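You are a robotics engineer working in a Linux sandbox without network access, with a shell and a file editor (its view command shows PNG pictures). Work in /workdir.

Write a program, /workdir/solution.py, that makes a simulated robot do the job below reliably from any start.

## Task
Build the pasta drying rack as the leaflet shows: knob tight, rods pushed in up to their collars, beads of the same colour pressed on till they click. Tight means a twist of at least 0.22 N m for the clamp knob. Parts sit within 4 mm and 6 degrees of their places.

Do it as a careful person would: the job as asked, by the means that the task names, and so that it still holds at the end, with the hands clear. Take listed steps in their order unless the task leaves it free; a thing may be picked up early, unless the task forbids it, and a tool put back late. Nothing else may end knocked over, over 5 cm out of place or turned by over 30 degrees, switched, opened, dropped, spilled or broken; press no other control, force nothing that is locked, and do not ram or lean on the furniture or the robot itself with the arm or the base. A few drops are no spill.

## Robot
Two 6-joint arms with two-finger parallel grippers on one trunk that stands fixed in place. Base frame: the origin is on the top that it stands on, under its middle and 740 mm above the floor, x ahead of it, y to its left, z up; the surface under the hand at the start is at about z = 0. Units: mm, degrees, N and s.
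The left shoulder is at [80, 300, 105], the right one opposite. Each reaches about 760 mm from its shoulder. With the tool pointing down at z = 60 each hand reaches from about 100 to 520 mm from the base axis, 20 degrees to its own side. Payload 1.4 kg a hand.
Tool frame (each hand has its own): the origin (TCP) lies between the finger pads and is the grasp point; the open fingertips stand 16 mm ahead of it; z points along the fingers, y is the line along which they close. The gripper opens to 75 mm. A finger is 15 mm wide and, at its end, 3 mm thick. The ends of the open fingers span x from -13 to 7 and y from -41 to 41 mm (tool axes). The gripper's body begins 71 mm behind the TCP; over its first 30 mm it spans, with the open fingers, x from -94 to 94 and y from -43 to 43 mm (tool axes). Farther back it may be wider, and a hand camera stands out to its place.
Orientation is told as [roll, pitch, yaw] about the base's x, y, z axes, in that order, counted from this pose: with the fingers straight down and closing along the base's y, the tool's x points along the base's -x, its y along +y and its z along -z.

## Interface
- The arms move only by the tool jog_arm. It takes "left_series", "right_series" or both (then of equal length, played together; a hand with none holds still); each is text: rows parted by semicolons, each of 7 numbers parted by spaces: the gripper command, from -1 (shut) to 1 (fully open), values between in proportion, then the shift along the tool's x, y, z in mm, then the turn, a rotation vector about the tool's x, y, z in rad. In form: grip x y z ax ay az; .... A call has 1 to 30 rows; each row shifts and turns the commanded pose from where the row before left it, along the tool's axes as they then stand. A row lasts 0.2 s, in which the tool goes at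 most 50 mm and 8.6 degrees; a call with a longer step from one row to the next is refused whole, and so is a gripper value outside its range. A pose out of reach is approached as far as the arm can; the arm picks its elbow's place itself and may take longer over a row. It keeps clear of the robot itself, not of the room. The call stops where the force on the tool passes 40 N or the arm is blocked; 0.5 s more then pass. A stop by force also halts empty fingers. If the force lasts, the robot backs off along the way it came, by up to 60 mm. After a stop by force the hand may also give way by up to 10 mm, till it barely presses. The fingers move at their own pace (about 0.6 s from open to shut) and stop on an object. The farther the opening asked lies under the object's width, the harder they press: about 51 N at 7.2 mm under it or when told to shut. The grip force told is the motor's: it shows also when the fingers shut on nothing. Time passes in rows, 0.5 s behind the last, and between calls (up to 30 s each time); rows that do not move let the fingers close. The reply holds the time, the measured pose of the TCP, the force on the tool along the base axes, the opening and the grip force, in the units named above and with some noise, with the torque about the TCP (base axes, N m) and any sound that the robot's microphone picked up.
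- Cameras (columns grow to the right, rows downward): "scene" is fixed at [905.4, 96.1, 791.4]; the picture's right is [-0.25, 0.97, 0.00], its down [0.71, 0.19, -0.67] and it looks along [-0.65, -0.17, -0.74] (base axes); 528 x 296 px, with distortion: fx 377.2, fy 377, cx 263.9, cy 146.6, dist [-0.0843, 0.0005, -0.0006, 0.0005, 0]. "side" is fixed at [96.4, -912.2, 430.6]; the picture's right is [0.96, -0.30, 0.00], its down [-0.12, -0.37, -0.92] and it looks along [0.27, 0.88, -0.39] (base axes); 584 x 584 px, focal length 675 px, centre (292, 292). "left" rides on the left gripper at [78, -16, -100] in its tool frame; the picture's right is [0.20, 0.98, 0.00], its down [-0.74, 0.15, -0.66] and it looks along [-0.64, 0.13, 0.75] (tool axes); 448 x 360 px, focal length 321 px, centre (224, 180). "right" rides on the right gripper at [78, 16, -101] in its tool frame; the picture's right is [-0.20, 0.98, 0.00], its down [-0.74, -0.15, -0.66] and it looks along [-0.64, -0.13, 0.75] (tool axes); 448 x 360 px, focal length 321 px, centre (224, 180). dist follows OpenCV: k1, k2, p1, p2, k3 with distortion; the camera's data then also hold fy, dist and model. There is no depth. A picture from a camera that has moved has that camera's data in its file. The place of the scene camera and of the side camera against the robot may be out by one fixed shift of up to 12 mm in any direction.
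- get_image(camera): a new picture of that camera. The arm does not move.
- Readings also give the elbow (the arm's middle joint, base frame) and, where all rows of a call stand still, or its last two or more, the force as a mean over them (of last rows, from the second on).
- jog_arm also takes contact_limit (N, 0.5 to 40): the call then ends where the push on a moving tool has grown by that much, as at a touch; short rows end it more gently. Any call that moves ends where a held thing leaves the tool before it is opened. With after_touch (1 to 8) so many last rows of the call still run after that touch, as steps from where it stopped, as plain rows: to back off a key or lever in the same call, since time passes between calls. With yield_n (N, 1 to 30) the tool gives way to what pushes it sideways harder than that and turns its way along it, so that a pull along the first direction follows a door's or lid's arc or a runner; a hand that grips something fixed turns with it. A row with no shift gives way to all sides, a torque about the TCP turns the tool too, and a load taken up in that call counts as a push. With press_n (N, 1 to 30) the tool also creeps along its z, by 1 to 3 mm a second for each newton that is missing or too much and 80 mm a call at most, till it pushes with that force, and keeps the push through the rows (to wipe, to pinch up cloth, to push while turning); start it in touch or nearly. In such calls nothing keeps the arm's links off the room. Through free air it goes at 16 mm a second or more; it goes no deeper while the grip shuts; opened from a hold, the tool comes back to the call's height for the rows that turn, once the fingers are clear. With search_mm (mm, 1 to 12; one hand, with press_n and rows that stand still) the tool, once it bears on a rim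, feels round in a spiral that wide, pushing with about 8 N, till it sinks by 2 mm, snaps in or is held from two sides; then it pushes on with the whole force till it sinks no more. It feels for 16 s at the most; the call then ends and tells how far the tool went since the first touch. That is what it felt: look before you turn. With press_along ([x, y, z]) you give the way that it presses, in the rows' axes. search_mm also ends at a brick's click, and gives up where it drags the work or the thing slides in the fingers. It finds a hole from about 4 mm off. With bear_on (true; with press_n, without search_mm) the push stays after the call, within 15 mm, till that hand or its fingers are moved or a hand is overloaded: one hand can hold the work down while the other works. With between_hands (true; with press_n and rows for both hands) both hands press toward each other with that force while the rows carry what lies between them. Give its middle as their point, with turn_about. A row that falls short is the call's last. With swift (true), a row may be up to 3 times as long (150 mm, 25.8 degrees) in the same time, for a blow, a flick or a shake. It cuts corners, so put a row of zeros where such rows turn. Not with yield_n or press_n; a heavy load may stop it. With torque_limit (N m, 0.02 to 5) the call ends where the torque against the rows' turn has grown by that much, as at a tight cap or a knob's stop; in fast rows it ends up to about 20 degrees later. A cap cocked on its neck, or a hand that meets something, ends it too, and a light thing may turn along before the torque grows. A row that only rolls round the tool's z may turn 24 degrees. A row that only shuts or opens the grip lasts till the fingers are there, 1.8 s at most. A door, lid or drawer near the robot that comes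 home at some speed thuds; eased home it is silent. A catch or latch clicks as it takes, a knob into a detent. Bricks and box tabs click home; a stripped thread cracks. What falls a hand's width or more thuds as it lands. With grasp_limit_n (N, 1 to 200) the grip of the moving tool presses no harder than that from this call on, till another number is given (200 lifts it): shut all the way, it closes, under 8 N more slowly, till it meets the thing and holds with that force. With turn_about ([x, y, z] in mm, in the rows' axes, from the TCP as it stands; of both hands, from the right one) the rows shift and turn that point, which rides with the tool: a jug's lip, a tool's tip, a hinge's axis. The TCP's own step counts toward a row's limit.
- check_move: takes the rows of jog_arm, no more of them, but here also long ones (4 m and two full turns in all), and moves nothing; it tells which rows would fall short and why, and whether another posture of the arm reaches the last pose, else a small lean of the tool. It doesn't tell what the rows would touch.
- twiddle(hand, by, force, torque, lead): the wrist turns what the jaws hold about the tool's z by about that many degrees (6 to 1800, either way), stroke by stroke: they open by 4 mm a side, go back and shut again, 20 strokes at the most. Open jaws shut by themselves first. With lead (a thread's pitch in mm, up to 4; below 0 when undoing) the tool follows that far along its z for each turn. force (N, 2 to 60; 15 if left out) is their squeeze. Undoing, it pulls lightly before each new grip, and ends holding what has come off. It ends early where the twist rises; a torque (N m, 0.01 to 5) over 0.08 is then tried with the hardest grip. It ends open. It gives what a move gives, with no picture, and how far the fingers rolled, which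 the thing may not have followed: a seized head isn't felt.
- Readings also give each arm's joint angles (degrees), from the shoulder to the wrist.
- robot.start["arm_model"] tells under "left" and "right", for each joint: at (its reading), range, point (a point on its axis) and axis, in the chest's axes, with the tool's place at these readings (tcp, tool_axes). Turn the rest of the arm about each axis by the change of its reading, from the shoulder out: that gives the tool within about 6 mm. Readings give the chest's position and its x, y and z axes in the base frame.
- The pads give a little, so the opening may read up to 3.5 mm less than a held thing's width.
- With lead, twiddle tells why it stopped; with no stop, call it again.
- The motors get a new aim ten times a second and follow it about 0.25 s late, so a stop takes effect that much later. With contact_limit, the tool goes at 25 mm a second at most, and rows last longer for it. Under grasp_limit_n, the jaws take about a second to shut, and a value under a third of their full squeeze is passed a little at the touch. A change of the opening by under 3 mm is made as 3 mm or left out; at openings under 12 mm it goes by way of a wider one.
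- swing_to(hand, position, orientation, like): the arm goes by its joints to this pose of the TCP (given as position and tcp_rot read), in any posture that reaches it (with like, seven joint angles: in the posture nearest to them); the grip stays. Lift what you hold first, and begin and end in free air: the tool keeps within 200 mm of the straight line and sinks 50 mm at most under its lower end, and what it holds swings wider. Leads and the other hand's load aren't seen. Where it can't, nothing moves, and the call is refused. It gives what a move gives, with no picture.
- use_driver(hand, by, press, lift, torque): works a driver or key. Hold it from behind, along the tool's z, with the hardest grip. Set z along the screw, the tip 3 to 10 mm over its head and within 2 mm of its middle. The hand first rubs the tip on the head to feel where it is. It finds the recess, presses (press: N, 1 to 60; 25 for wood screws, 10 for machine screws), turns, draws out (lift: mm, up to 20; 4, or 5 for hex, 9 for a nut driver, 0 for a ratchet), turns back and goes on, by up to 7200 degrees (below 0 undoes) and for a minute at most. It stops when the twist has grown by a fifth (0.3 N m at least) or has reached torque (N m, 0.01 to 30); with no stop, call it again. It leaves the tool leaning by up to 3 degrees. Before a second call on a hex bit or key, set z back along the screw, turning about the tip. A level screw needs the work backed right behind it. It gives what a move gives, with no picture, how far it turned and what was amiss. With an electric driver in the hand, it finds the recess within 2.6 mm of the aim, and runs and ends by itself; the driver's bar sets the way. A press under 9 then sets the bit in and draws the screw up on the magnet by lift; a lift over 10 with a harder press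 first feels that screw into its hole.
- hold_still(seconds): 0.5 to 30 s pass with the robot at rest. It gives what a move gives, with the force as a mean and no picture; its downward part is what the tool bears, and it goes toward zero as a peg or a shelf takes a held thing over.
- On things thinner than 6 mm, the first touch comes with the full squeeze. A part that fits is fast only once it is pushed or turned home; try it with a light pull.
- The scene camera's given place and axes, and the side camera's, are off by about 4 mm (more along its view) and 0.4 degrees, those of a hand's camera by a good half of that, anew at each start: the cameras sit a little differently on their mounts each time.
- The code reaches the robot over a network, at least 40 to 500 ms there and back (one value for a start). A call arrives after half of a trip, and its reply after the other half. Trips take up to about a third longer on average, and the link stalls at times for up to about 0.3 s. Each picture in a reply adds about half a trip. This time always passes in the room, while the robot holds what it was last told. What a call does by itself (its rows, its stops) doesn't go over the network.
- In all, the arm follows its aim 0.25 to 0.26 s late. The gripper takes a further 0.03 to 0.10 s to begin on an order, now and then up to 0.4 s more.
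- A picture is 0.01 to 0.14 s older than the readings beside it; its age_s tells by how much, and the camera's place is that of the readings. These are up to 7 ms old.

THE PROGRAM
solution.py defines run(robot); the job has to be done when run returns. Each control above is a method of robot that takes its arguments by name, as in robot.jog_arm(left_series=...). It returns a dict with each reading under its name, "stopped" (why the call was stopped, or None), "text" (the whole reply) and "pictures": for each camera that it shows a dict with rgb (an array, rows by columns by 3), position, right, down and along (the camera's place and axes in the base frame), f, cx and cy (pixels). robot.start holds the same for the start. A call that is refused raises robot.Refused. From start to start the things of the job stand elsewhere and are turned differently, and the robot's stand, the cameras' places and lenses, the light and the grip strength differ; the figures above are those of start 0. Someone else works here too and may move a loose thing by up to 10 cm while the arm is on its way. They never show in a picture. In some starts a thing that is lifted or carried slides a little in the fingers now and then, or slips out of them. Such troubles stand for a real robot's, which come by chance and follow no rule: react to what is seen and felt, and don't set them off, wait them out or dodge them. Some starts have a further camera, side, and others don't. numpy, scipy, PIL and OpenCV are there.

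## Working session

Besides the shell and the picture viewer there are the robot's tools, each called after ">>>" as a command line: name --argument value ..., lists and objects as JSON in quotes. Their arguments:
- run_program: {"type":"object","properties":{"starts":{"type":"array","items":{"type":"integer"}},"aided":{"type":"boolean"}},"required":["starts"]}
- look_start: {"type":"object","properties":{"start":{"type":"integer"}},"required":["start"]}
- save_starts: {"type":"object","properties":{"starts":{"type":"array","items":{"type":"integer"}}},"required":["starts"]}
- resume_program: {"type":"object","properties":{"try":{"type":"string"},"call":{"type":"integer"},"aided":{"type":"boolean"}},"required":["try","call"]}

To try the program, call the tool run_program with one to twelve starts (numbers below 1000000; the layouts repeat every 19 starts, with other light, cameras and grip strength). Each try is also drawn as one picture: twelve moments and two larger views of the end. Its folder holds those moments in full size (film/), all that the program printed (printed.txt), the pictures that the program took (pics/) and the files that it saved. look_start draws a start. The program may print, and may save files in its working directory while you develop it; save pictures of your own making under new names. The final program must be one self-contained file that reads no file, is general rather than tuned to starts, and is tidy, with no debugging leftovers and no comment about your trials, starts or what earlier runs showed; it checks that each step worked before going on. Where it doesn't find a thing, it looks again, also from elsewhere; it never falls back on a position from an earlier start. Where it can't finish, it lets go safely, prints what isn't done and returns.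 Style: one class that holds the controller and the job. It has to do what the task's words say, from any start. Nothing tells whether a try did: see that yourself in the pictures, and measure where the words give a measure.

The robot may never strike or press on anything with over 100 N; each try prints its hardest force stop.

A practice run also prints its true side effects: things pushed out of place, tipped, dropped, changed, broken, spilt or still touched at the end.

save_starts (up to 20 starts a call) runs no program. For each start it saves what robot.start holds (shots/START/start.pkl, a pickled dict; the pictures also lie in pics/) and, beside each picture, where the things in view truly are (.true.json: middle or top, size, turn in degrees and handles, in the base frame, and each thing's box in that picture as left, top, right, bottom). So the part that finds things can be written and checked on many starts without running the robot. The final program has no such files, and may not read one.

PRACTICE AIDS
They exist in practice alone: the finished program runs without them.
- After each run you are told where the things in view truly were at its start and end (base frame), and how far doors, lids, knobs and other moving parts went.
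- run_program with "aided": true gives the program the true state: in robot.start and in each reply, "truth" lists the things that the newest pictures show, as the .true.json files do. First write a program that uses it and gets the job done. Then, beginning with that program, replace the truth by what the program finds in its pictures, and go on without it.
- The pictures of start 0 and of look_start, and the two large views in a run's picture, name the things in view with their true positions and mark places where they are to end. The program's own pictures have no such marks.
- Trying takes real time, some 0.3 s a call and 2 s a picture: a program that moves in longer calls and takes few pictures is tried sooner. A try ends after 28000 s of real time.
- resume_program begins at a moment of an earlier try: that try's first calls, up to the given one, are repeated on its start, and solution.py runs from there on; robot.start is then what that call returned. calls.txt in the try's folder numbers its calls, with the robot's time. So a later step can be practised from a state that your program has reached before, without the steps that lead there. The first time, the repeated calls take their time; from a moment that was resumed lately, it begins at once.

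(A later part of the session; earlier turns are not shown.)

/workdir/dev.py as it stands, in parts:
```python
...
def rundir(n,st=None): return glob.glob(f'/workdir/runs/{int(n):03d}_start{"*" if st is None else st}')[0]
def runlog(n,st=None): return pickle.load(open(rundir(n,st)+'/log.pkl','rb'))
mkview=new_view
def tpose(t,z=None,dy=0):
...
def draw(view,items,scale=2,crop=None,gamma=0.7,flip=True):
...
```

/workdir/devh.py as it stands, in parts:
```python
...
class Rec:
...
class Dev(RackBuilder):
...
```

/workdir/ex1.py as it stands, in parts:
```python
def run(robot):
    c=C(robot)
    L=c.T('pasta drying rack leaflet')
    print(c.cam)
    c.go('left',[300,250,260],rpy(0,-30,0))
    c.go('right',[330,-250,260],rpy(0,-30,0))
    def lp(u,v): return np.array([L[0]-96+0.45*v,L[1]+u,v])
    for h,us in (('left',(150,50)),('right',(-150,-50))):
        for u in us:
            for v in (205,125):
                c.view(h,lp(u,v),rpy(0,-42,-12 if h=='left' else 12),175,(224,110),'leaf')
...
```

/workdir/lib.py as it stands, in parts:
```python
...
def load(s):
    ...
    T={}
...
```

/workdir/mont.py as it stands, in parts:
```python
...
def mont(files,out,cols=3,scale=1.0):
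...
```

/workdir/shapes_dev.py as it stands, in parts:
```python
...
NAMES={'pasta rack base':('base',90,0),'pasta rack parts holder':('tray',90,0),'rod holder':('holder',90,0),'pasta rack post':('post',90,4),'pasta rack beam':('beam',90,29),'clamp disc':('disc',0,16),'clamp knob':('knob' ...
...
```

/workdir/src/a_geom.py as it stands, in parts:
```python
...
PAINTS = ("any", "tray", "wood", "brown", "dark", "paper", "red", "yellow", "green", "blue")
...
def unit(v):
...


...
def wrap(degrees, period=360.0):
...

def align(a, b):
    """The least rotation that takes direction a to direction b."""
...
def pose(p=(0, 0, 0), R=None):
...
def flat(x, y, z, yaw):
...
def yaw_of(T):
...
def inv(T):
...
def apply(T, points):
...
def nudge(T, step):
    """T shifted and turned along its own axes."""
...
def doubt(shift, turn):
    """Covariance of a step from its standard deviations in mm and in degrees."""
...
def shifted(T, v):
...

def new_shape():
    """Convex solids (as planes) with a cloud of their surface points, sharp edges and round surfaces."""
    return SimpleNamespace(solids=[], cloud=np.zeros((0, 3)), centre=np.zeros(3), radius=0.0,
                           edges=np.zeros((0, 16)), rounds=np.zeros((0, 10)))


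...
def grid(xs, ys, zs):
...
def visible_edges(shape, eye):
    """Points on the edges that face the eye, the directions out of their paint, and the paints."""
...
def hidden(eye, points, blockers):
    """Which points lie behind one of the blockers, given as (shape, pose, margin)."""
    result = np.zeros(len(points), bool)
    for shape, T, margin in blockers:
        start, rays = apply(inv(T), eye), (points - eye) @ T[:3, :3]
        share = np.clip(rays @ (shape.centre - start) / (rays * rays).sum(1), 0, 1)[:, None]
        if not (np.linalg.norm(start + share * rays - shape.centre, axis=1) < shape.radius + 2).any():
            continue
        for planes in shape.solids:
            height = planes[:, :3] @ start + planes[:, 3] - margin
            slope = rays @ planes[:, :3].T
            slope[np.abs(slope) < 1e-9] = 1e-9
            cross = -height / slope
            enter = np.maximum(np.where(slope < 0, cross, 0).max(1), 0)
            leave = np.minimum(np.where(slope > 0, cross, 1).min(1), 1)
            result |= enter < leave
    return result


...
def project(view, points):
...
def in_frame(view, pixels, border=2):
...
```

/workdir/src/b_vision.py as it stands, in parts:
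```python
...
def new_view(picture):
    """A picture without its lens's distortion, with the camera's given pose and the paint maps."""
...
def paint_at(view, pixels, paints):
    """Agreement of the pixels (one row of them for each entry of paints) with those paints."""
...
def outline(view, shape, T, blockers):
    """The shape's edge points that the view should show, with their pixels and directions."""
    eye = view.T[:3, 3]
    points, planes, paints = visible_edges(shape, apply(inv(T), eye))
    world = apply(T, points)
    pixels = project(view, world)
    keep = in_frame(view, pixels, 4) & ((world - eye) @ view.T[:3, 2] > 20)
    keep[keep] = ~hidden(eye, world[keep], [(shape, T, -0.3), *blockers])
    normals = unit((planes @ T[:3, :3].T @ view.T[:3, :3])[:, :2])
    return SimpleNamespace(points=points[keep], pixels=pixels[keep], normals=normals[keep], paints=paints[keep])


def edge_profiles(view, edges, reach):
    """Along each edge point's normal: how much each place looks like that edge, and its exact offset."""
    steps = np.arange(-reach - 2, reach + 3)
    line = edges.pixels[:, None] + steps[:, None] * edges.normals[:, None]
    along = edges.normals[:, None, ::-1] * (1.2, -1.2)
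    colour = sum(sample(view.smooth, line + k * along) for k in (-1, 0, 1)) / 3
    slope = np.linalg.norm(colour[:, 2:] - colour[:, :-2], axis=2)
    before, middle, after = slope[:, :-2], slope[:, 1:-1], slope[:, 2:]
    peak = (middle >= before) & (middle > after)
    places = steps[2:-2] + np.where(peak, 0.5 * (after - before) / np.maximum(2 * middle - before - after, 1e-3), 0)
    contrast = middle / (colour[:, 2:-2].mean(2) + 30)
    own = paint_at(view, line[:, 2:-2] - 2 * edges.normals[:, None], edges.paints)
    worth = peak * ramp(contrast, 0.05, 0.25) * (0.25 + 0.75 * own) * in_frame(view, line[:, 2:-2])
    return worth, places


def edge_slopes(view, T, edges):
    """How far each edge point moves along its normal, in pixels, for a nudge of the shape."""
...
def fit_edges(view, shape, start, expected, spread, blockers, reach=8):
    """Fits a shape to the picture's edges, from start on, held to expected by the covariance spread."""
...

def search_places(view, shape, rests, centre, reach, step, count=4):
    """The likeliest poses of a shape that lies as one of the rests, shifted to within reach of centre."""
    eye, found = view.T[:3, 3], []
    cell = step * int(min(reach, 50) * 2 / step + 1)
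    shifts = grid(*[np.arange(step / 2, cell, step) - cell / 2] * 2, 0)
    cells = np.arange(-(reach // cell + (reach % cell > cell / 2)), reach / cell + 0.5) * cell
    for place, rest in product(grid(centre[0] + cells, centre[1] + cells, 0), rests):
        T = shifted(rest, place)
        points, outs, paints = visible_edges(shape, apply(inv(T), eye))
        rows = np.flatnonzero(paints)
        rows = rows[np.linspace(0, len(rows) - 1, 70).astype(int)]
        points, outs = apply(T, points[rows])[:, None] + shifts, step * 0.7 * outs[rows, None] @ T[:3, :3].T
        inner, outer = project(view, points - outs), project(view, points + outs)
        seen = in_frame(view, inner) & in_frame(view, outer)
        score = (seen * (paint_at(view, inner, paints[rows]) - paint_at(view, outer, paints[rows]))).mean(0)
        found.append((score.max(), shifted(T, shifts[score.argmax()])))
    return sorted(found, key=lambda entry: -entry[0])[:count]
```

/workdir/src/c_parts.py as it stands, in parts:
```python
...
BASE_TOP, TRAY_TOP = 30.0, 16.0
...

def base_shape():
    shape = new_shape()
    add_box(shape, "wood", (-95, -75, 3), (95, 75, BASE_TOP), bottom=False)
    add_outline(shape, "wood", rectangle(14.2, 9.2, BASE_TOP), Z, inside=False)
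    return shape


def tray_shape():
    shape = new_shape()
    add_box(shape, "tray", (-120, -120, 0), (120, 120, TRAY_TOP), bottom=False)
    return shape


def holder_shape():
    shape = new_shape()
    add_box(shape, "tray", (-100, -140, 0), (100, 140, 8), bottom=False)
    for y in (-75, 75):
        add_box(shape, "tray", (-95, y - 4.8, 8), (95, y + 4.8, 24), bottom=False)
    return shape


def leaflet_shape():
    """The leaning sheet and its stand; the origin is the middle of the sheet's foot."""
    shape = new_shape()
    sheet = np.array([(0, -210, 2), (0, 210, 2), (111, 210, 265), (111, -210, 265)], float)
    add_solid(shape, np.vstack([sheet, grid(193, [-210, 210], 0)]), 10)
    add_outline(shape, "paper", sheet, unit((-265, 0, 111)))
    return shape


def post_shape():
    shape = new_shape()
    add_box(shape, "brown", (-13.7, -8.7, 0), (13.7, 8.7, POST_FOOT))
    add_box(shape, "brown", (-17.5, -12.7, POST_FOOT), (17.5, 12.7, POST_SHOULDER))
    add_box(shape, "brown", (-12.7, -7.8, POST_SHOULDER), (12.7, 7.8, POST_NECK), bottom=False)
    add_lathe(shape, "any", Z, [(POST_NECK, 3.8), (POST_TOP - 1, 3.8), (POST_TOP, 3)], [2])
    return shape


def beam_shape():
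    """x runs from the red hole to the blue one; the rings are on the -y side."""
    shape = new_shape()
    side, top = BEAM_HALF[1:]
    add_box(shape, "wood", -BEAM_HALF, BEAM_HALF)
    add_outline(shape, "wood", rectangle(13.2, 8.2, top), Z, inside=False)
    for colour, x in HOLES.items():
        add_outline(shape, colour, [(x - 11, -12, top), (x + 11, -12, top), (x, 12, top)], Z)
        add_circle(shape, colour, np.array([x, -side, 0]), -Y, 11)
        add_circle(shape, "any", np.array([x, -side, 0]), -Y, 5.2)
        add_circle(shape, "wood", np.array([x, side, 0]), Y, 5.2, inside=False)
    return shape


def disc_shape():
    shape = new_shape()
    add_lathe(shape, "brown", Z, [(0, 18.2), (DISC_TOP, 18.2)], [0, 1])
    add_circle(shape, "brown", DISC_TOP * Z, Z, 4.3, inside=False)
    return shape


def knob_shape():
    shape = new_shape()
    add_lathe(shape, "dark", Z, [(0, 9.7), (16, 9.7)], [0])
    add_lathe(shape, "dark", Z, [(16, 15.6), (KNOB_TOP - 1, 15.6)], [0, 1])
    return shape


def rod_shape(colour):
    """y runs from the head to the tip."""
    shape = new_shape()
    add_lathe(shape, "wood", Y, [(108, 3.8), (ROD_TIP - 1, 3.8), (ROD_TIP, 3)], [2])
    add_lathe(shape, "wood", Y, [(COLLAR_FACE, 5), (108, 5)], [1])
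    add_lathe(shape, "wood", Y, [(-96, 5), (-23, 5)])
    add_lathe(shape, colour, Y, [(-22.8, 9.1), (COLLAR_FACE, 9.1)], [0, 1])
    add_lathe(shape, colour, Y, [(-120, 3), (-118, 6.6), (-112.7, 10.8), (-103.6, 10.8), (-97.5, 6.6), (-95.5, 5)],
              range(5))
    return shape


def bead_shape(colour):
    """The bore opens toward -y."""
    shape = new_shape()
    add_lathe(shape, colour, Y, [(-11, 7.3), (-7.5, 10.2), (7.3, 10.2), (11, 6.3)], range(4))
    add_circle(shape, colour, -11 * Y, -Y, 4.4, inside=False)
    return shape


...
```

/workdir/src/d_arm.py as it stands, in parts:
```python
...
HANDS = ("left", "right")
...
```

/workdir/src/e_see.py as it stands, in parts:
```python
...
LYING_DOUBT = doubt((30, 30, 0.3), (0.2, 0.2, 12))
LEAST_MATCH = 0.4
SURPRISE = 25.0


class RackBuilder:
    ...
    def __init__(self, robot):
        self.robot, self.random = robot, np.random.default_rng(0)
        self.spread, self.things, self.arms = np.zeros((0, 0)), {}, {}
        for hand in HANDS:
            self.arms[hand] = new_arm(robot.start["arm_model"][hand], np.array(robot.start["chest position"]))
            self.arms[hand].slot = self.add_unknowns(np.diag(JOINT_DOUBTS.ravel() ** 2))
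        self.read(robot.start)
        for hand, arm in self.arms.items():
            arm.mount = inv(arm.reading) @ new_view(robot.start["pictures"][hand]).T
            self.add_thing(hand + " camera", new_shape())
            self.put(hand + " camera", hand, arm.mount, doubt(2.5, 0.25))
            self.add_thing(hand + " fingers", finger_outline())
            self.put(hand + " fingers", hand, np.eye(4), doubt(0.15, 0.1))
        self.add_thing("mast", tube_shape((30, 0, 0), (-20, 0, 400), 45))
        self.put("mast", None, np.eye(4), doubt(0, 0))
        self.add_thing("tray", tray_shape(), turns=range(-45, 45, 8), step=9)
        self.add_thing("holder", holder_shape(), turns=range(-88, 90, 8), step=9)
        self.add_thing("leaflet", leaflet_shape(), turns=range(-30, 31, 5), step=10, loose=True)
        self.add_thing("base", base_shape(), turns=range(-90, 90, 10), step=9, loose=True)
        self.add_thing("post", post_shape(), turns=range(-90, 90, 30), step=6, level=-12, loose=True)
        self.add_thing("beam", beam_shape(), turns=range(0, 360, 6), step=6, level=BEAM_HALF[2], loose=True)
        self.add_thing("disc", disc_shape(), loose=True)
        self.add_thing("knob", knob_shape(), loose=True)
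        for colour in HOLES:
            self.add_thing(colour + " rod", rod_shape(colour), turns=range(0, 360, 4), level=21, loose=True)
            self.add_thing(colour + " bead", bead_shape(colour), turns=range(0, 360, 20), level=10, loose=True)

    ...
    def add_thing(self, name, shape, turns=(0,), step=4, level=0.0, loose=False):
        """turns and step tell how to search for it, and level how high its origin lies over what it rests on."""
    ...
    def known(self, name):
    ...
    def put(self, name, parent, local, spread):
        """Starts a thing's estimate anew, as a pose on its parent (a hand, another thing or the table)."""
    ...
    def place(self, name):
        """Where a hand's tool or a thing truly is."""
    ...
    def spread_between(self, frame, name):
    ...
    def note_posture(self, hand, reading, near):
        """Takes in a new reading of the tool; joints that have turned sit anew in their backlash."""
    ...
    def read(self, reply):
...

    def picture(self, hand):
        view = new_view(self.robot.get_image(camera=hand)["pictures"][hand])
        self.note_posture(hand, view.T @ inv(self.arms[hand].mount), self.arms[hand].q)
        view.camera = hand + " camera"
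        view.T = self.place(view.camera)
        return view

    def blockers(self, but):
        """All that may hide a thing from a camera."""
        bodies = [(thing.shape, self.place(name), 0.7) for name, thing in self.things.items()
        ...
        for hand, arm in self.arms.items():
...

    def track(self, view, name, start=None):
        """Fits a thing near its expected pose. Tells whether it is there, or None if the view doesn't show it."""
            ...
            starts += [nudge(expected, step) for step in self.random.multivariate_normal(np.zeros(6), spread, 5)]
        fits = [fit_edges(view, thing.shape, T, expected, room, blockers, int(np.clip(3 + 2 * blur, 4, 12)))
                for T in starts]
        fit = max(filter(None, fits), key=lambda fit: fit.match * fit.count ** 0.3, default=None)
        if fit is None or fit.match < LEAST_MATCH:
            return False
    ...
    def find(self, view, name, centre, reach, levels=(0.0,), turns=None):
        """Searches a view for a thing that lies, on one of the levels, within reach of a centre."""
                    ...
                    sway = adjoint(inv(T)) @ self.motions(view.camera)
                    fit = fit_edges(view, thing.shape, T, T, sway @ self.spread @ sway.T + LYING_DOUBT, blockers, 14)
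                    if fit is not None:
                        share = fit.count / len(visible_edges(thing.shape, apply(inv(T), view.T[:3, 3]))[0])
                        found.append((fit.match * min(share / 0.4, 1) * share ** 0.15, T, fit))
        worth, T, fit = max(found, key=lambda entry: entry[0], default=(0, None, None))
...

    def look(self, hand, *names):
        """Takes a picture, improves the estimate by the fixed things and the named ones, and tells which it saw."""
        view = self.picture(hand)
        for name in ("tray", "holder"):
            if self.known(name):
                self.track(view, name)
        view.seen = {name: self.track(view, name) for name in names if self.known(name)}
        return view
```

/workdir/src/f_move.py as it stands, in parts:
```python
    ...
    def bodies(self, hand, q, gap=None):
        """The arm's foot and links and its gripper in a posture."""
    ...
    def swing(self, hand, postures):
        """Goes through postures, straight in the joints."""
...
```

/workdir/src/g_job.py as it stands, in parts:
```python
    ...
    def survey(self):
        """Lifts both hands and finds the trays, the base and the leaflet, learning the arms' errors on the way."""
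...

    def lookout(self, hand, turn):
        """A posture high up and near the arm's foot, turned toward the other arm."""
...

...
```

```bash
cd /workdir && python3 - <<'E'
s=open('src/g_job.py').read()
s=s.replace('''                view = self.picture(hand)
''','''                view = self.picture(hand)
                self.track(view, hand + " fingers")
                for name in ("base", "holder", "tray", "leaflet"):
                    if not (self.known(name) and self.track(view, name) is not False):
                        self.find(view, name, *REGIONS[name])
''')
open('src/g_job.py','w').write(s)
s=open('src/e_see.py').read()
s=s.replace("SURPRISE = 25.0\n",'''SURPRISE = 25.0
REGIONS = {"base": ((300, 0), 220), "tray": ((320, 230), 160), "holder": ((320, -300), 160), "leaflet": ((450, 0), 160)}
''')
open('src/e_see.py','w').write(s)
E
cat > off.py <<'E'
# offline: load the whole source + harness, replay recorded calls
import sys,glob,pickle,os
for _f in sorted(glob.glob('/workdir/src/[a-y]_*.py')): globals().setdefault('_src',[]).append(open(_f).read())
exec(compile(''.join(_src)+open('/workdir/devh.py').read(),'src','exec'))
from mont import mont
from lib import load
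from dev import draw,rundir,tpose
from shapes_dev import NAMES
LOG=sys.stdout
def runlog(n,st=None):
    L=pickle.load(open(rundir(n,st)+'/log.pkl','rb'))
    for c in L['calls']:
        for p in c[3].get('pictures',{}).values():
            if 'jpg' in p: p['rgb']=cv2.imdecode(p['jpg'],1)
    return L
class Replay:
    Refused=RuntimeError
    def __init__(s,L): s.start=L['start']; s.it=iter(L['calls'])
    def __getattr__(s,k):
        def call(**kw):
            c=next(s.it); assert c[1]==k,(c[0],c[1],k); return c[3]
        return call
def truth_poses(t):
    o={NAMES[n][0]:tpose(v,NAMES[n][2],NAMES[n][1]) for n,v in t.items() if n in NAMES}
    if 'pasta drying rack leaflet' in t: o['leaflet']=tpose(t['pasta drying rack leaflet'],0,90)@pose((-96.5,0,0))
    return o
def overlay(L,n,marks=None,scale=1,crop=None,gamma=.7):
    c=[c for c in L['calls'] if c[0]==n][0]; cam=c[2]['camera']; v=SimpleNamespace(rgb=c[3]['pictures'][cam]['rgb']); it=[]
    for name,ok,px,sup in (L['marks'] if marks is None else marks).get(n,[]):
        it+=[(px[sup>.25],(255,0,0) if ok else (255,255,0)),(px[sup<=.25],(0,0,255))]
    im=draw(v,it,scale,crop,gamma,cam in HANDS); cv2.putText(im,'%d %s'%(n,cam),(4,16),0,.55,(0,255,255),2); return im
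def ck(n,tag,st=None):
    k,d=pickle.load(open(rundir(n,st)+'/ck_%s.pkl'%tag,'rb')); c=Dev.__new__(Dev); c.__dict__.update(d); return c
E
cat > t11.py <<'E'
from off import *
import off
ims=[]
for st in map(int,sys.argv[2:]):
    off.LOG=sys.stdout if sys.argv[1]=='v' else open('/dev/null','w')
    L=runlog(7,st); Dev.marks={}; c=Dev(Rec(Replay(L))); t=time.time(); c.survey(); T=truth_poses(load(st)[1])
    print(st,'%.0fs'%(time.time()-t),*['%s %s %.1f'%(n,(c.place(n)-T[n])[:3,3].round(1),wrap(yaw_of(c.place(n))-yaw_of(T[n]),180)) if c.known(n) else n+' MISSING' for n in REGIONS])
    ims+=[overlay(L,k[0],Dev.marks,.66) for k in L['calls'] if k[1]=='get_image']
mont(ims,'v/a.png',6)
E
python3 t11.py q 0 3 4 9 13 16 18
```

```text
0 5s base [-14.5   4.5   0. ] 0.1 tray [-15.9   4.4  -0. ] 0.4 holder MISSING leaflet MISSING
3 5s base [-9.1  1.   0. ] -0.6 tray [-9.8 60.5 -0. ] 0.1 holder MISSING leaflet [-7.4 -8.  -0. ] 0.2
4 6s base [6.5 6.8 0. ] 4.1 tray [-13.6  11.9  -0. ] 3.9 holder [13.4 48.4  0. ] -86.1 leaflet [ 5.  19.8 -0. ] 4.1
9 6s base [-19.6  -3.2   0. ] 2.9 tray [-37.4  -1.1  -0. ] 2.2 holder MISSING leaflet [-22.2   3.9   0.1] 2.9
13 4s base [-3.  -0.8  0.1] -1.0 tray [-1.8 -1.5  0. ] -0.8 holder [-102.5   57.    -0. ] 88.9 leaflet [-1.8 -3.2 -0. ] -0.9
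16 5s base [21.2  3.6  0.1] 2.4 tray [11.4  6.2 -0.2] 3.0 holder [18.2  8.  -0. ] 2.3 leaflet [23.9 13.4  0.1] 2.4
18 7s base [ 18.9  -2.7 -12.4] -3.2 tray [-19.4   3.3   0.1] -0.5 holder MISSING leaflet MISSING
```

View /workdir/v/a.png

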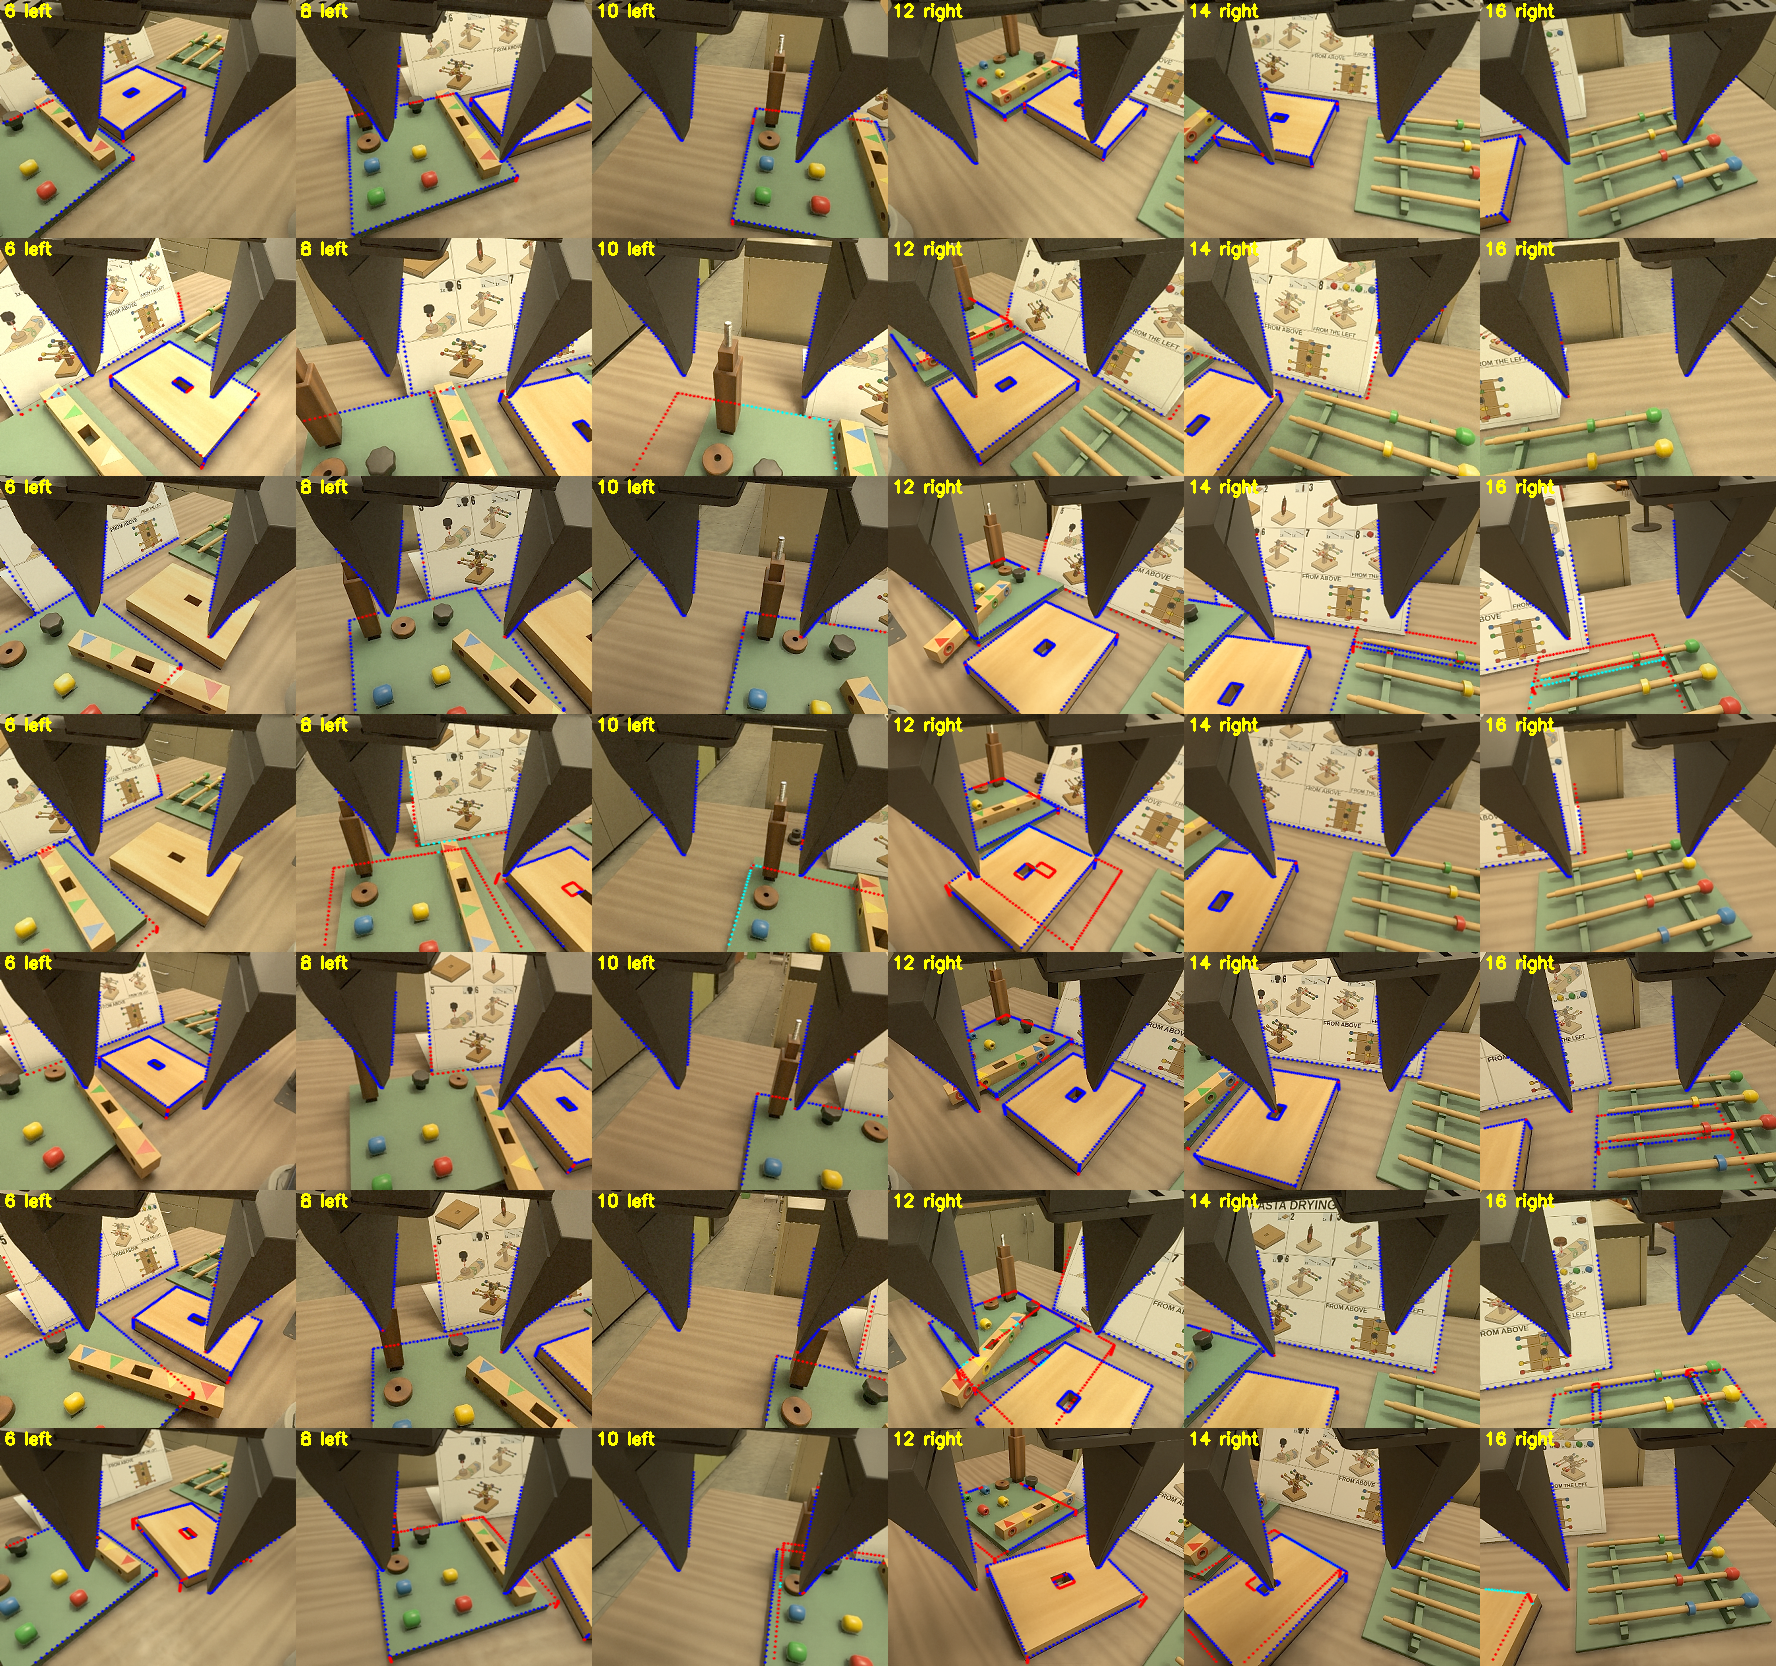

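```bash
cd /workdir && python3 - <<'E'
s=open('src/b_vision.py').read()
s=s.replace('''    keep[keep] = ~hidden(eye, world[keep], [(shape, T, -0.3), *blockers])
    normals = unit((planes @ T[:3, :3].T @ view.T[:3, :3])[:, :2])
    return SimpleNamespace(points=points[keep], pixels=pixels[keep], normals=normals[keep], paints=paints[keep])
''','''    keep[keep] = ~hidden(eye, world[keep], [(shape, T, -0.3), *blockers])
    world, outs = world[keep], outs[keep] @ T[:3, :3].T
    beyond = 2 * (world + 2 * outs) - eye
    alike = [(shape, T, 0), *(body for body in blockers if body[0].paint == shape.paint)]
    borders = (paints[keep] > 0) & ((paints[keep] != shape.paint) | ~hidden(eye, beyond, alike))
    return SimpleNamespace(points=points[keep], pixels=pixels[keep], normals=unit((outs @ view.T[:3, :3])[:, :2]),
                           outs=outs, paints=paints[keep], borders=borders, share=keep.sum() / max(len(keep), 1))
''').replace("points, planes, paints = visible_edges(shape, apply(inv(T), eye))\n    world","points, outs, paints = visible_edges(shape, apply(inv(T), eye))\n    world")
s=s.replace('''"""The shape's edge points that the view should show, with their pixels and directions."""''','''"""The shape's edge points that the view should show; borders are those at which their paint ends."""''')
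s=s.replace('''    worth = peak * ramp''','''    own *= 1 - edges.borders[:, None] * paint_at(view, line[:, 2:-2] + 2.5 * edges.normals[:, None], edges.paints)
    worth = peak * ramp''')
i=s.index('def search_places')
s=s[:i]+'''def border_score(view, inner, outer, paints):
    """For points just inside and outside of a border: how well the picture shows the paint ending there."""
    inner, outer = project(view, inner), project(view, outer)
    seen = in_frame(view, inner) & in_frame(view, outer)
    return (seen * (paint_at(view, inner, paints) - paint_at(view, outer, paints))).sum(0)


def border_points(view, shape, T, count):
    """Some points on a shape's borders, whether in the picture or not, their ways outward and their paints."""
    wide = SimpleNamespace(T=pose(view.T[:3, 3], align(Z, T[:3, 3] - view.T[:3, 3])), f=0.1, centre=view.centre,
                           rgb=view.rgb)
    edges = outline(wide, shape, T, [])
    rows = np.flatnonzero(edges.borders)
    rows = rows[np.linspace(0, len(rows) - 1, count).astype(int)] if len(rows) else rows
    return apply(T, edges.points[rows]), edges.outs[rows], edges.paints[rows]


def search_places(view, shape, rests, centre, reach, step, count=5):
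    """The likeliest poses of a shape that lies as one of the rests, shifted to within reach of centre."""
    cells = int(np.ceil(reach / 80))
    middles = (np.arange(cells) - (cells - 1) / 2) * 2 * reach / cells
    shifts, found = grid(*[np.arange(-reach / cells, reach / cells + 1, step)] * 2, 0), []
    for middle, rest in product(grid(centre[0] + middles, centre[1] + middles, 0), rests):
        points, outs, paints = border_points(view, shape, shifted(rest, middle), 60)
        points, outs = points[:, None] + shifts, 0.7 * step * outs[:, None]
        score = border_score(view, points - outs, points + outs, paints) / 60
        found.append((score.max(), shifted(rest, middle + shifts[score.argmax()])))
    return sorted(found, key=lambda entry: -entry[0])[:count]


def search_tilt(views, bodies):
    """The turn of a camera, the same in all of its views, by which they agree best with the known bodies."""
    turns = Rotation.from_rotvec(np.radians(grid(*[np.arange(-9, 9.1, 0.75)] * 2, np.arange(-7.5, 8, 1.5))))
    score = 0
    for view, (shape, T) in product(views, bodies):
        points, outs, paints = border_points(view, shape, T, 50)
        ends = [np.einsum("kji,nj->nki", turns.as_matrix(), apply(inv(view.T), points + side * outs))
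                for side in (-6, 6)]
        score = score + border_score(view, *(apply(view.T, end) for end in ends), paints)
    return turns[score.argmax()].as_matrix()
'''
open('src/b_vision.py','w').write(s)
s=open('src/a_geom.py').read()
s=s.replace("def new_shape():",'def new_shape(paint="any"):').replace('''radius=0.0,
                           edges=''','''radius=0.0,
                           paint=PAINTS.index(paint), edges=''')
s=s.replace("share = np.clip(rays @ (shape.centre - start) / (rays * rays).sum(1), 0, 1)[:, None]","share = np.clip(rays @ (shape.centre - start) / (rays * rays).sum(1), 0, 1)[:, None]")
open('src/a_geom.py','w').write(s)
s=open('src/c_parts.py').read()
import re
for f,p in(('base_shape','"wood"'),('tray_shape','"tray"'),('holder_shape','"tray"'),('leaflet_shape','"paper"'),('post_shape','"brown"'),('beam_shape','"wood"'),('disc_shape','"brown"'),('knob_shape','"dark"'),('rod_shape','"wood"'),('bead_shape','colour')):
    i=s.index('def '+f); s=s[:i]+s[i:].replace('new_shape()','new_shape(%s)'%p,1)
s=s.replace("(95, 75, BASE_TOP), bottom=False)","(95, 75, BASE_TOP))").replace("(-120, -120, 0), (120, 120, TRAY_TOP), bottom=False)","(-120, -120, 0), (120, 120, TRAY_TOP))").replace("(100, 140, 8), bottom=False)","(100, 140, 8))")
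open('src/c_parts.py','w').write(s)
s=open('src/e_see.py').read()
s=s.replace('''                        share = fit.count / len(visible_edges(thing.shape, apply(inv(T), view.T[:3, 3]))[0])
''','''                        share = fit.edges.share
''')
open('src/e_see.py','w').write(s)
E
cat > t12.py <<'E'
from off import *
import off
off.LOG=open('/dev/null','w')
for st in range(19):
    d,t=load(st); T=truth_poses(t); v=new_view(d['pictures']['scene']); c=Dev(Rec(SimpleNamespace(start=d,Refused=None))); o=[]; t0=time.time()
    for n in REGIONS:
        th=c.things[n]; C=search_places(v,th.shape,[flat(0,0,0,a) for a in th.turns],*REGIONS[n],th.step)
        s,P=C[0]; f=fit_edges(v,th.shape,P,P,LYING_DOUBT,[],5); Q=f.T if f else P
        o.append('%s s%.2f m%.2f %s %.0f'%(n[0],s,f.match if f else 0,(Q-T[n])[:2,3].round(0).astype(int),wrap(yaw_of(Q)-yaw_of(T[n]),180)))
    print(st,'%.0fs'%(time.time()-t0),' | '.join(o))
E
python3 t12.py
```

```text
0 1s b s0.95 m0.79 [ 0 14] -1 | t s0.74 m0.67 [-1 13] -0 | h s0.42 m0.46 [-1 18] 0 | l s0.11 m0.00 [-68 -90] -30
1 1s b s0.65 m0.71 [ 6 -9] -0 | t s0.46 m0.51 [  9 -10] -0 | h s0.48 m0.29 [10 -9] 1 | l s0.51 m0.54 [  6 -11] -0
2 1s b s0.53 m0.55 [-18  -3] 0 | t s0.50 m0.61 [-19  -6] -0 | h s0.63 m0.47 [-9  0] 0 | l s0.26 m0.19 [-3 25] -9
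3 1s b s0.80 m0.83 [ -5 -20] -0 | t s0.55 m0.65 [ -4 -22] 0 | h s0.58 m0.34 [  3 -19] 0 | l s0.53 m0.35 [31 -1] 0
4 1s b s0.67 m0.73 [ 2 -2] -0 | t s0.63 m0.55 [ 4 -1] -0 | h s0.50 m0.35 [20 -5] -0 | l s0.42 m0.00 [-98  60] -25
5 1s b s0.74 m0.79 [ 3 -7] 1 | t s0.50 m0.42 [ 0 -8] -0 | h s0.45 m0.35 [-11  -7] -1 | l s0.00 m0.00 [-178 -120] -30
6 1s b s0.65 m0.80 [9 2] -0 | t s0.67 m0.77 [8 1] 0 | h s0.40 m0.20 [-10   4] -0 | l s0.50 m0.36 [11 -5] 0
7 1s b s0.69 m0.71 [-6 -3] -0 | t s0.58 m0.68 [-6 -4] 1 | h s0.44 m0.24 [ 36 -37] -89 | l s0.51 m0.35 [30  6] 0
8 1s b s0.78 m0.85 [-3 -3] 0 | t s0.59 m0.73 [-5 -3] 0 | h s0.56 m0.48 [ 0 -2] 1 | l s0.97 m0.00 [-28  10] 25
9 1s b s0.60 m0.62 [ 9 -9] -1 | t s0.45 m0.51 [  7 -11] 1 | h s0.43 m0.26 [-32 -49] 90 | l s0.64 m0.00 [  2 160] 15
10 1s b s0.65 m0.78 [-9  4] -0 | t s0.76 m0.71 [-9  4] 0 | h s0.47 m0.32 [-6  4] -0 | l s0.49 m0.56 [33  3] -0
11 1s b s0.53 m0.61 [ 6 -9] 0 | t s0.42 m0.53 [ 6 -7] -0 | h s0.43 m0.42 [ 5 -8] 1 | l s0.47 m0.35 [ 52 -37] 0
12 1s b s0.73 m0.78 [ 8 -3] -1 | t s0.40 m0.41 [10 -3] -0 | h s0.47 m0.45 [ 0 -3] -0 | l s0.00 m0.00 [-228 -120] -30
13 1s b s0.69 m0.71 [-1 14] 0 | t s0.66 m0.69 [-1 15] 0 | h s0.59 m0.53 [ 2 15] 0 | l s0.50 m0.34 [39 25] -0
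14 1s b s0.71 m0.77 [8 9] 0 | t s0.60 m0.36 [ 0 10] -0 | h s0.43 m0.41 [ 6 11] 0 | l s0.00 m0.00 [-228  -70] -30
15 1s b s0.72 m0.79 [16 -3] -0 | t s0.47 m0.40 [15 -3] 0 | h s0.45 m0.48 [14 -2] -1 | l s0.00 m0.00 [-228 -120] -30
16 1s b s0.84 m0.87 [1 7] -1 | t s0.46 m0.42 [3 6] -0 | h s0.43 m0.38 [-15   8] -0 | l s0.40 m0.38 [ 3 24] -1
17 1s b s0.55 m0.68 [-5 -9] 0 | t s0.42 m0.57 [ -3 -11] -0 | h s0.49 m0.46 [-19  -8] -0 | l s0.38 m0.34 [ 33 -31] -0
18 1s b s0.50 m0.44 [-5 -4] -0 | t s0.39 m0.39 [-4 -6] 0 | h s0.70 m0.56 [-7  0] 0 | l s0.81 m0.00 [-68   0] 25
```

```bash
cd /workdir && python3 - <<'E'
s=open('src/e_see.py').read()
s=s.replace('''        self.add_thing("mast"''','''        self.add_thing("scene camera", new_shape())
        self.put("scene camera", None, new_view(robot.start["pictures"]["scene"]).T, doubt(9, 0.45))
        self.add_thing("mast"''')
s=s.replace("holder_shape(), turns=range(-88, 90, 8)","holder_shape(), turns=range(-40, 41, 5)")
i=s.index('    def picture('); j=s.index('    def blockers')
s=s[:i]+'''    def picture(self, camera):
        view = new_view(self.robot.get_image(camera=camera)["pictures"][camera])
        view.camera, view.hand = camera + " camera", camera if camera in HANDS else None
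        if view.hand:
            view.reading, view.q = view.T @ inv(self.arms[camera].mount), self.arms[camera].q
        return self.recall(view)

    def recall(self, view):
        """Sets the estimate to the posture in which a view was taken."""
        if view.hand:
            self.note_posture(view.hand, view.reading, view.q)
        view.T = self.place(view.camera)
        return view

'''+s[j:]
i=s.index('    def track('); j=s.index('        fits = [fit_edges')
s=s[:i]+'''    def track(self, view, name, guess=None, least=LEAST_MATCH):
        """Fits a thing near its expected pose. Tells whether it is there, or None if the view doesn't show it."""
        thing, expected, spread = self.things[name], self.place(name), self.spread_between(view.camera, name)
        blockers = self.blockers(name) if thing.shape.solids else []
        starts = [expected] if guess is None else [guess, expected]
        edges = outline(view, thing.shape, starts[0], blockers)
        if len(edges.points) < 20 or np.ptp(edges.pixels, axis=0).max() < 14:
            return None
        slopes = edge_slopes(view, expected, edges)
        blur = np.sqrt(((slopes @ spread) * slopes).sum(1).mean())
        room = 4 * spread + doubt(0.8, 0.6)
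        if blur > 2.5:
            steps = self.random.multivariate_normal(np.zeros(6), spread * min(1, 8 / blur) ** 2, 5)
            starts += [nudge(starts[0], step) for step in steps]
'''+s[j:]
s=s.replace("if fit is None or fit.match < LEAST_MATCH:","if fit is None or fit.match < least:")
s=s.replace('''                    fit = fit_edges(view, thing.shape, T, T, sway @ self.spread @ sway.T + LYING_DOUBT, blockers, 14)
                    if fit is not None:
                        share = fit.edges.share
                        found.append((fit.match * min(share / 0.4, 1) * share ** 0.15, T, fit))''','''                    fit = fit_edges(view, thing.shape, T, T, sway @ self.spread @ sway.T + LYING_DOUBT, blockers, 9)
                    if fit is not None:
                        found.append((fit.match * min(fit.edges.share / 0.3, 1) * fit.edges.share ** 0.15, T, fit))''')
open('src/e_see.py','w').write(s)
s=open('src/g_job.py').read()
i=s.index('        for hand, arm in self.arms.items():\n            for turn'); j=s.index('    def lookout')
s=s[:i]+'''        overview = self.picture("scene")
        for name in ("base", "tray"):
            self.find(overview, name, *REGIONS[name])
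        for hand, arm in self.arms.items():
            views = []
            for turn in (58, 30, 0):
                self.swing(hand, [arm.q, self.lookout(hand, turn)])
                views.append(self.picture(hand))
            names = [name for name in ("base", "tray") if self.known(name)]
            tilt = pose(R=search_tilt(views, [(self.things[name].shape, self.place(name)) for name in names]))
            guesses = [{name: inv(view.T @ tilt) @ self.place(name) for name in names} for view in views]
            for view, guess in zip(views, guesses):
                self.track(self.recall(view), hand + " fingers")
                for name in names:
                    self.track(view, name, view.T @ guess[name], 0.5)
                for name in REGIONS:
                    if name not in names and not (self.known(name) and self.track(view, name) is not False):
                        self.find(view, name, *REGIONS[name])

'''+s[j:]
open('src/g_job.py','w').write(s)
s=open('off.py').read()
s=s.replace("            c=next(s.it);","            if kw.get('camera')=='scene' and s.fake: return s.start\n            c=next(s.it);").replace("s.it=iter(L['calls'])","s.it=iter(L['calls']); s.fake=not any(c[2].get('camera')=='scene' for c in L['calls'])")
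open('off.py','w').write(s)
E
sed -i 's/overlay(L,k\[0\],Dev.marks,.66)/overlay(L,k[0],{n-1:m for n,m in Dev.marks.items()},.66)/' t11.py; python3 t11.py q 0 3 4 9 13 16 18
```

```text
0 6s base [-14.1   3.4   0.2] 0.1 tray [-14.7   3.4  -0. ] 0.2 holder [-10.3   3.4  -0.1] 0.6 leaflet [-11.4 -40.   -0. ] 0.5
3 5s base [-8.3  2.5  0.3] -0.5 tray [-8.3  2.3 -0.1] -0.1 holder [-22.9   1.4  -0.2] 0.2 leaflet [-5.7  1.3 -0. ] -0.1
4 6s base [-17.5 -28.3 -13.5] 1.6 tray [-16.8   2.3  -0. ] 0.5 holder MISSING leaflet [-49.4  -5.5   0. ] 2.1
9 5s base [ 1.4 -4.5  0.2] -1.0 tray [ 4.8 -5.7 -0.1] -1.2 holder [-11.   -6.7  -0.1] -0.4 leaflet [ 4.2 -7.1  0. ] -0.9
13 5s base [-1.2 -1.9  0. ] -1.5 tray [ 2.4 -3.3  0.1] -1.4 holder [-14.3  -2.2  -0.1] -1.5 leaflet [ 0.  -6.4  0. ] -1.3
16 7s base [18.5  1.7  0.1] 1.8 tray [11.5  3.7 -0.1] 2.4 holder [13.9  7.7 -0. ] 1.7 leaflet [22.2  2.1 -0. ] 2.1
18 6s base [-16.9  -5.1   0.2] -1.2 tray [-15.4  -6.6  -0.1] -0.7 holder [-82.1  -7.1  -0.2] -0.4 leaflet [-16.2  -7.8   0. ] -0.4
```

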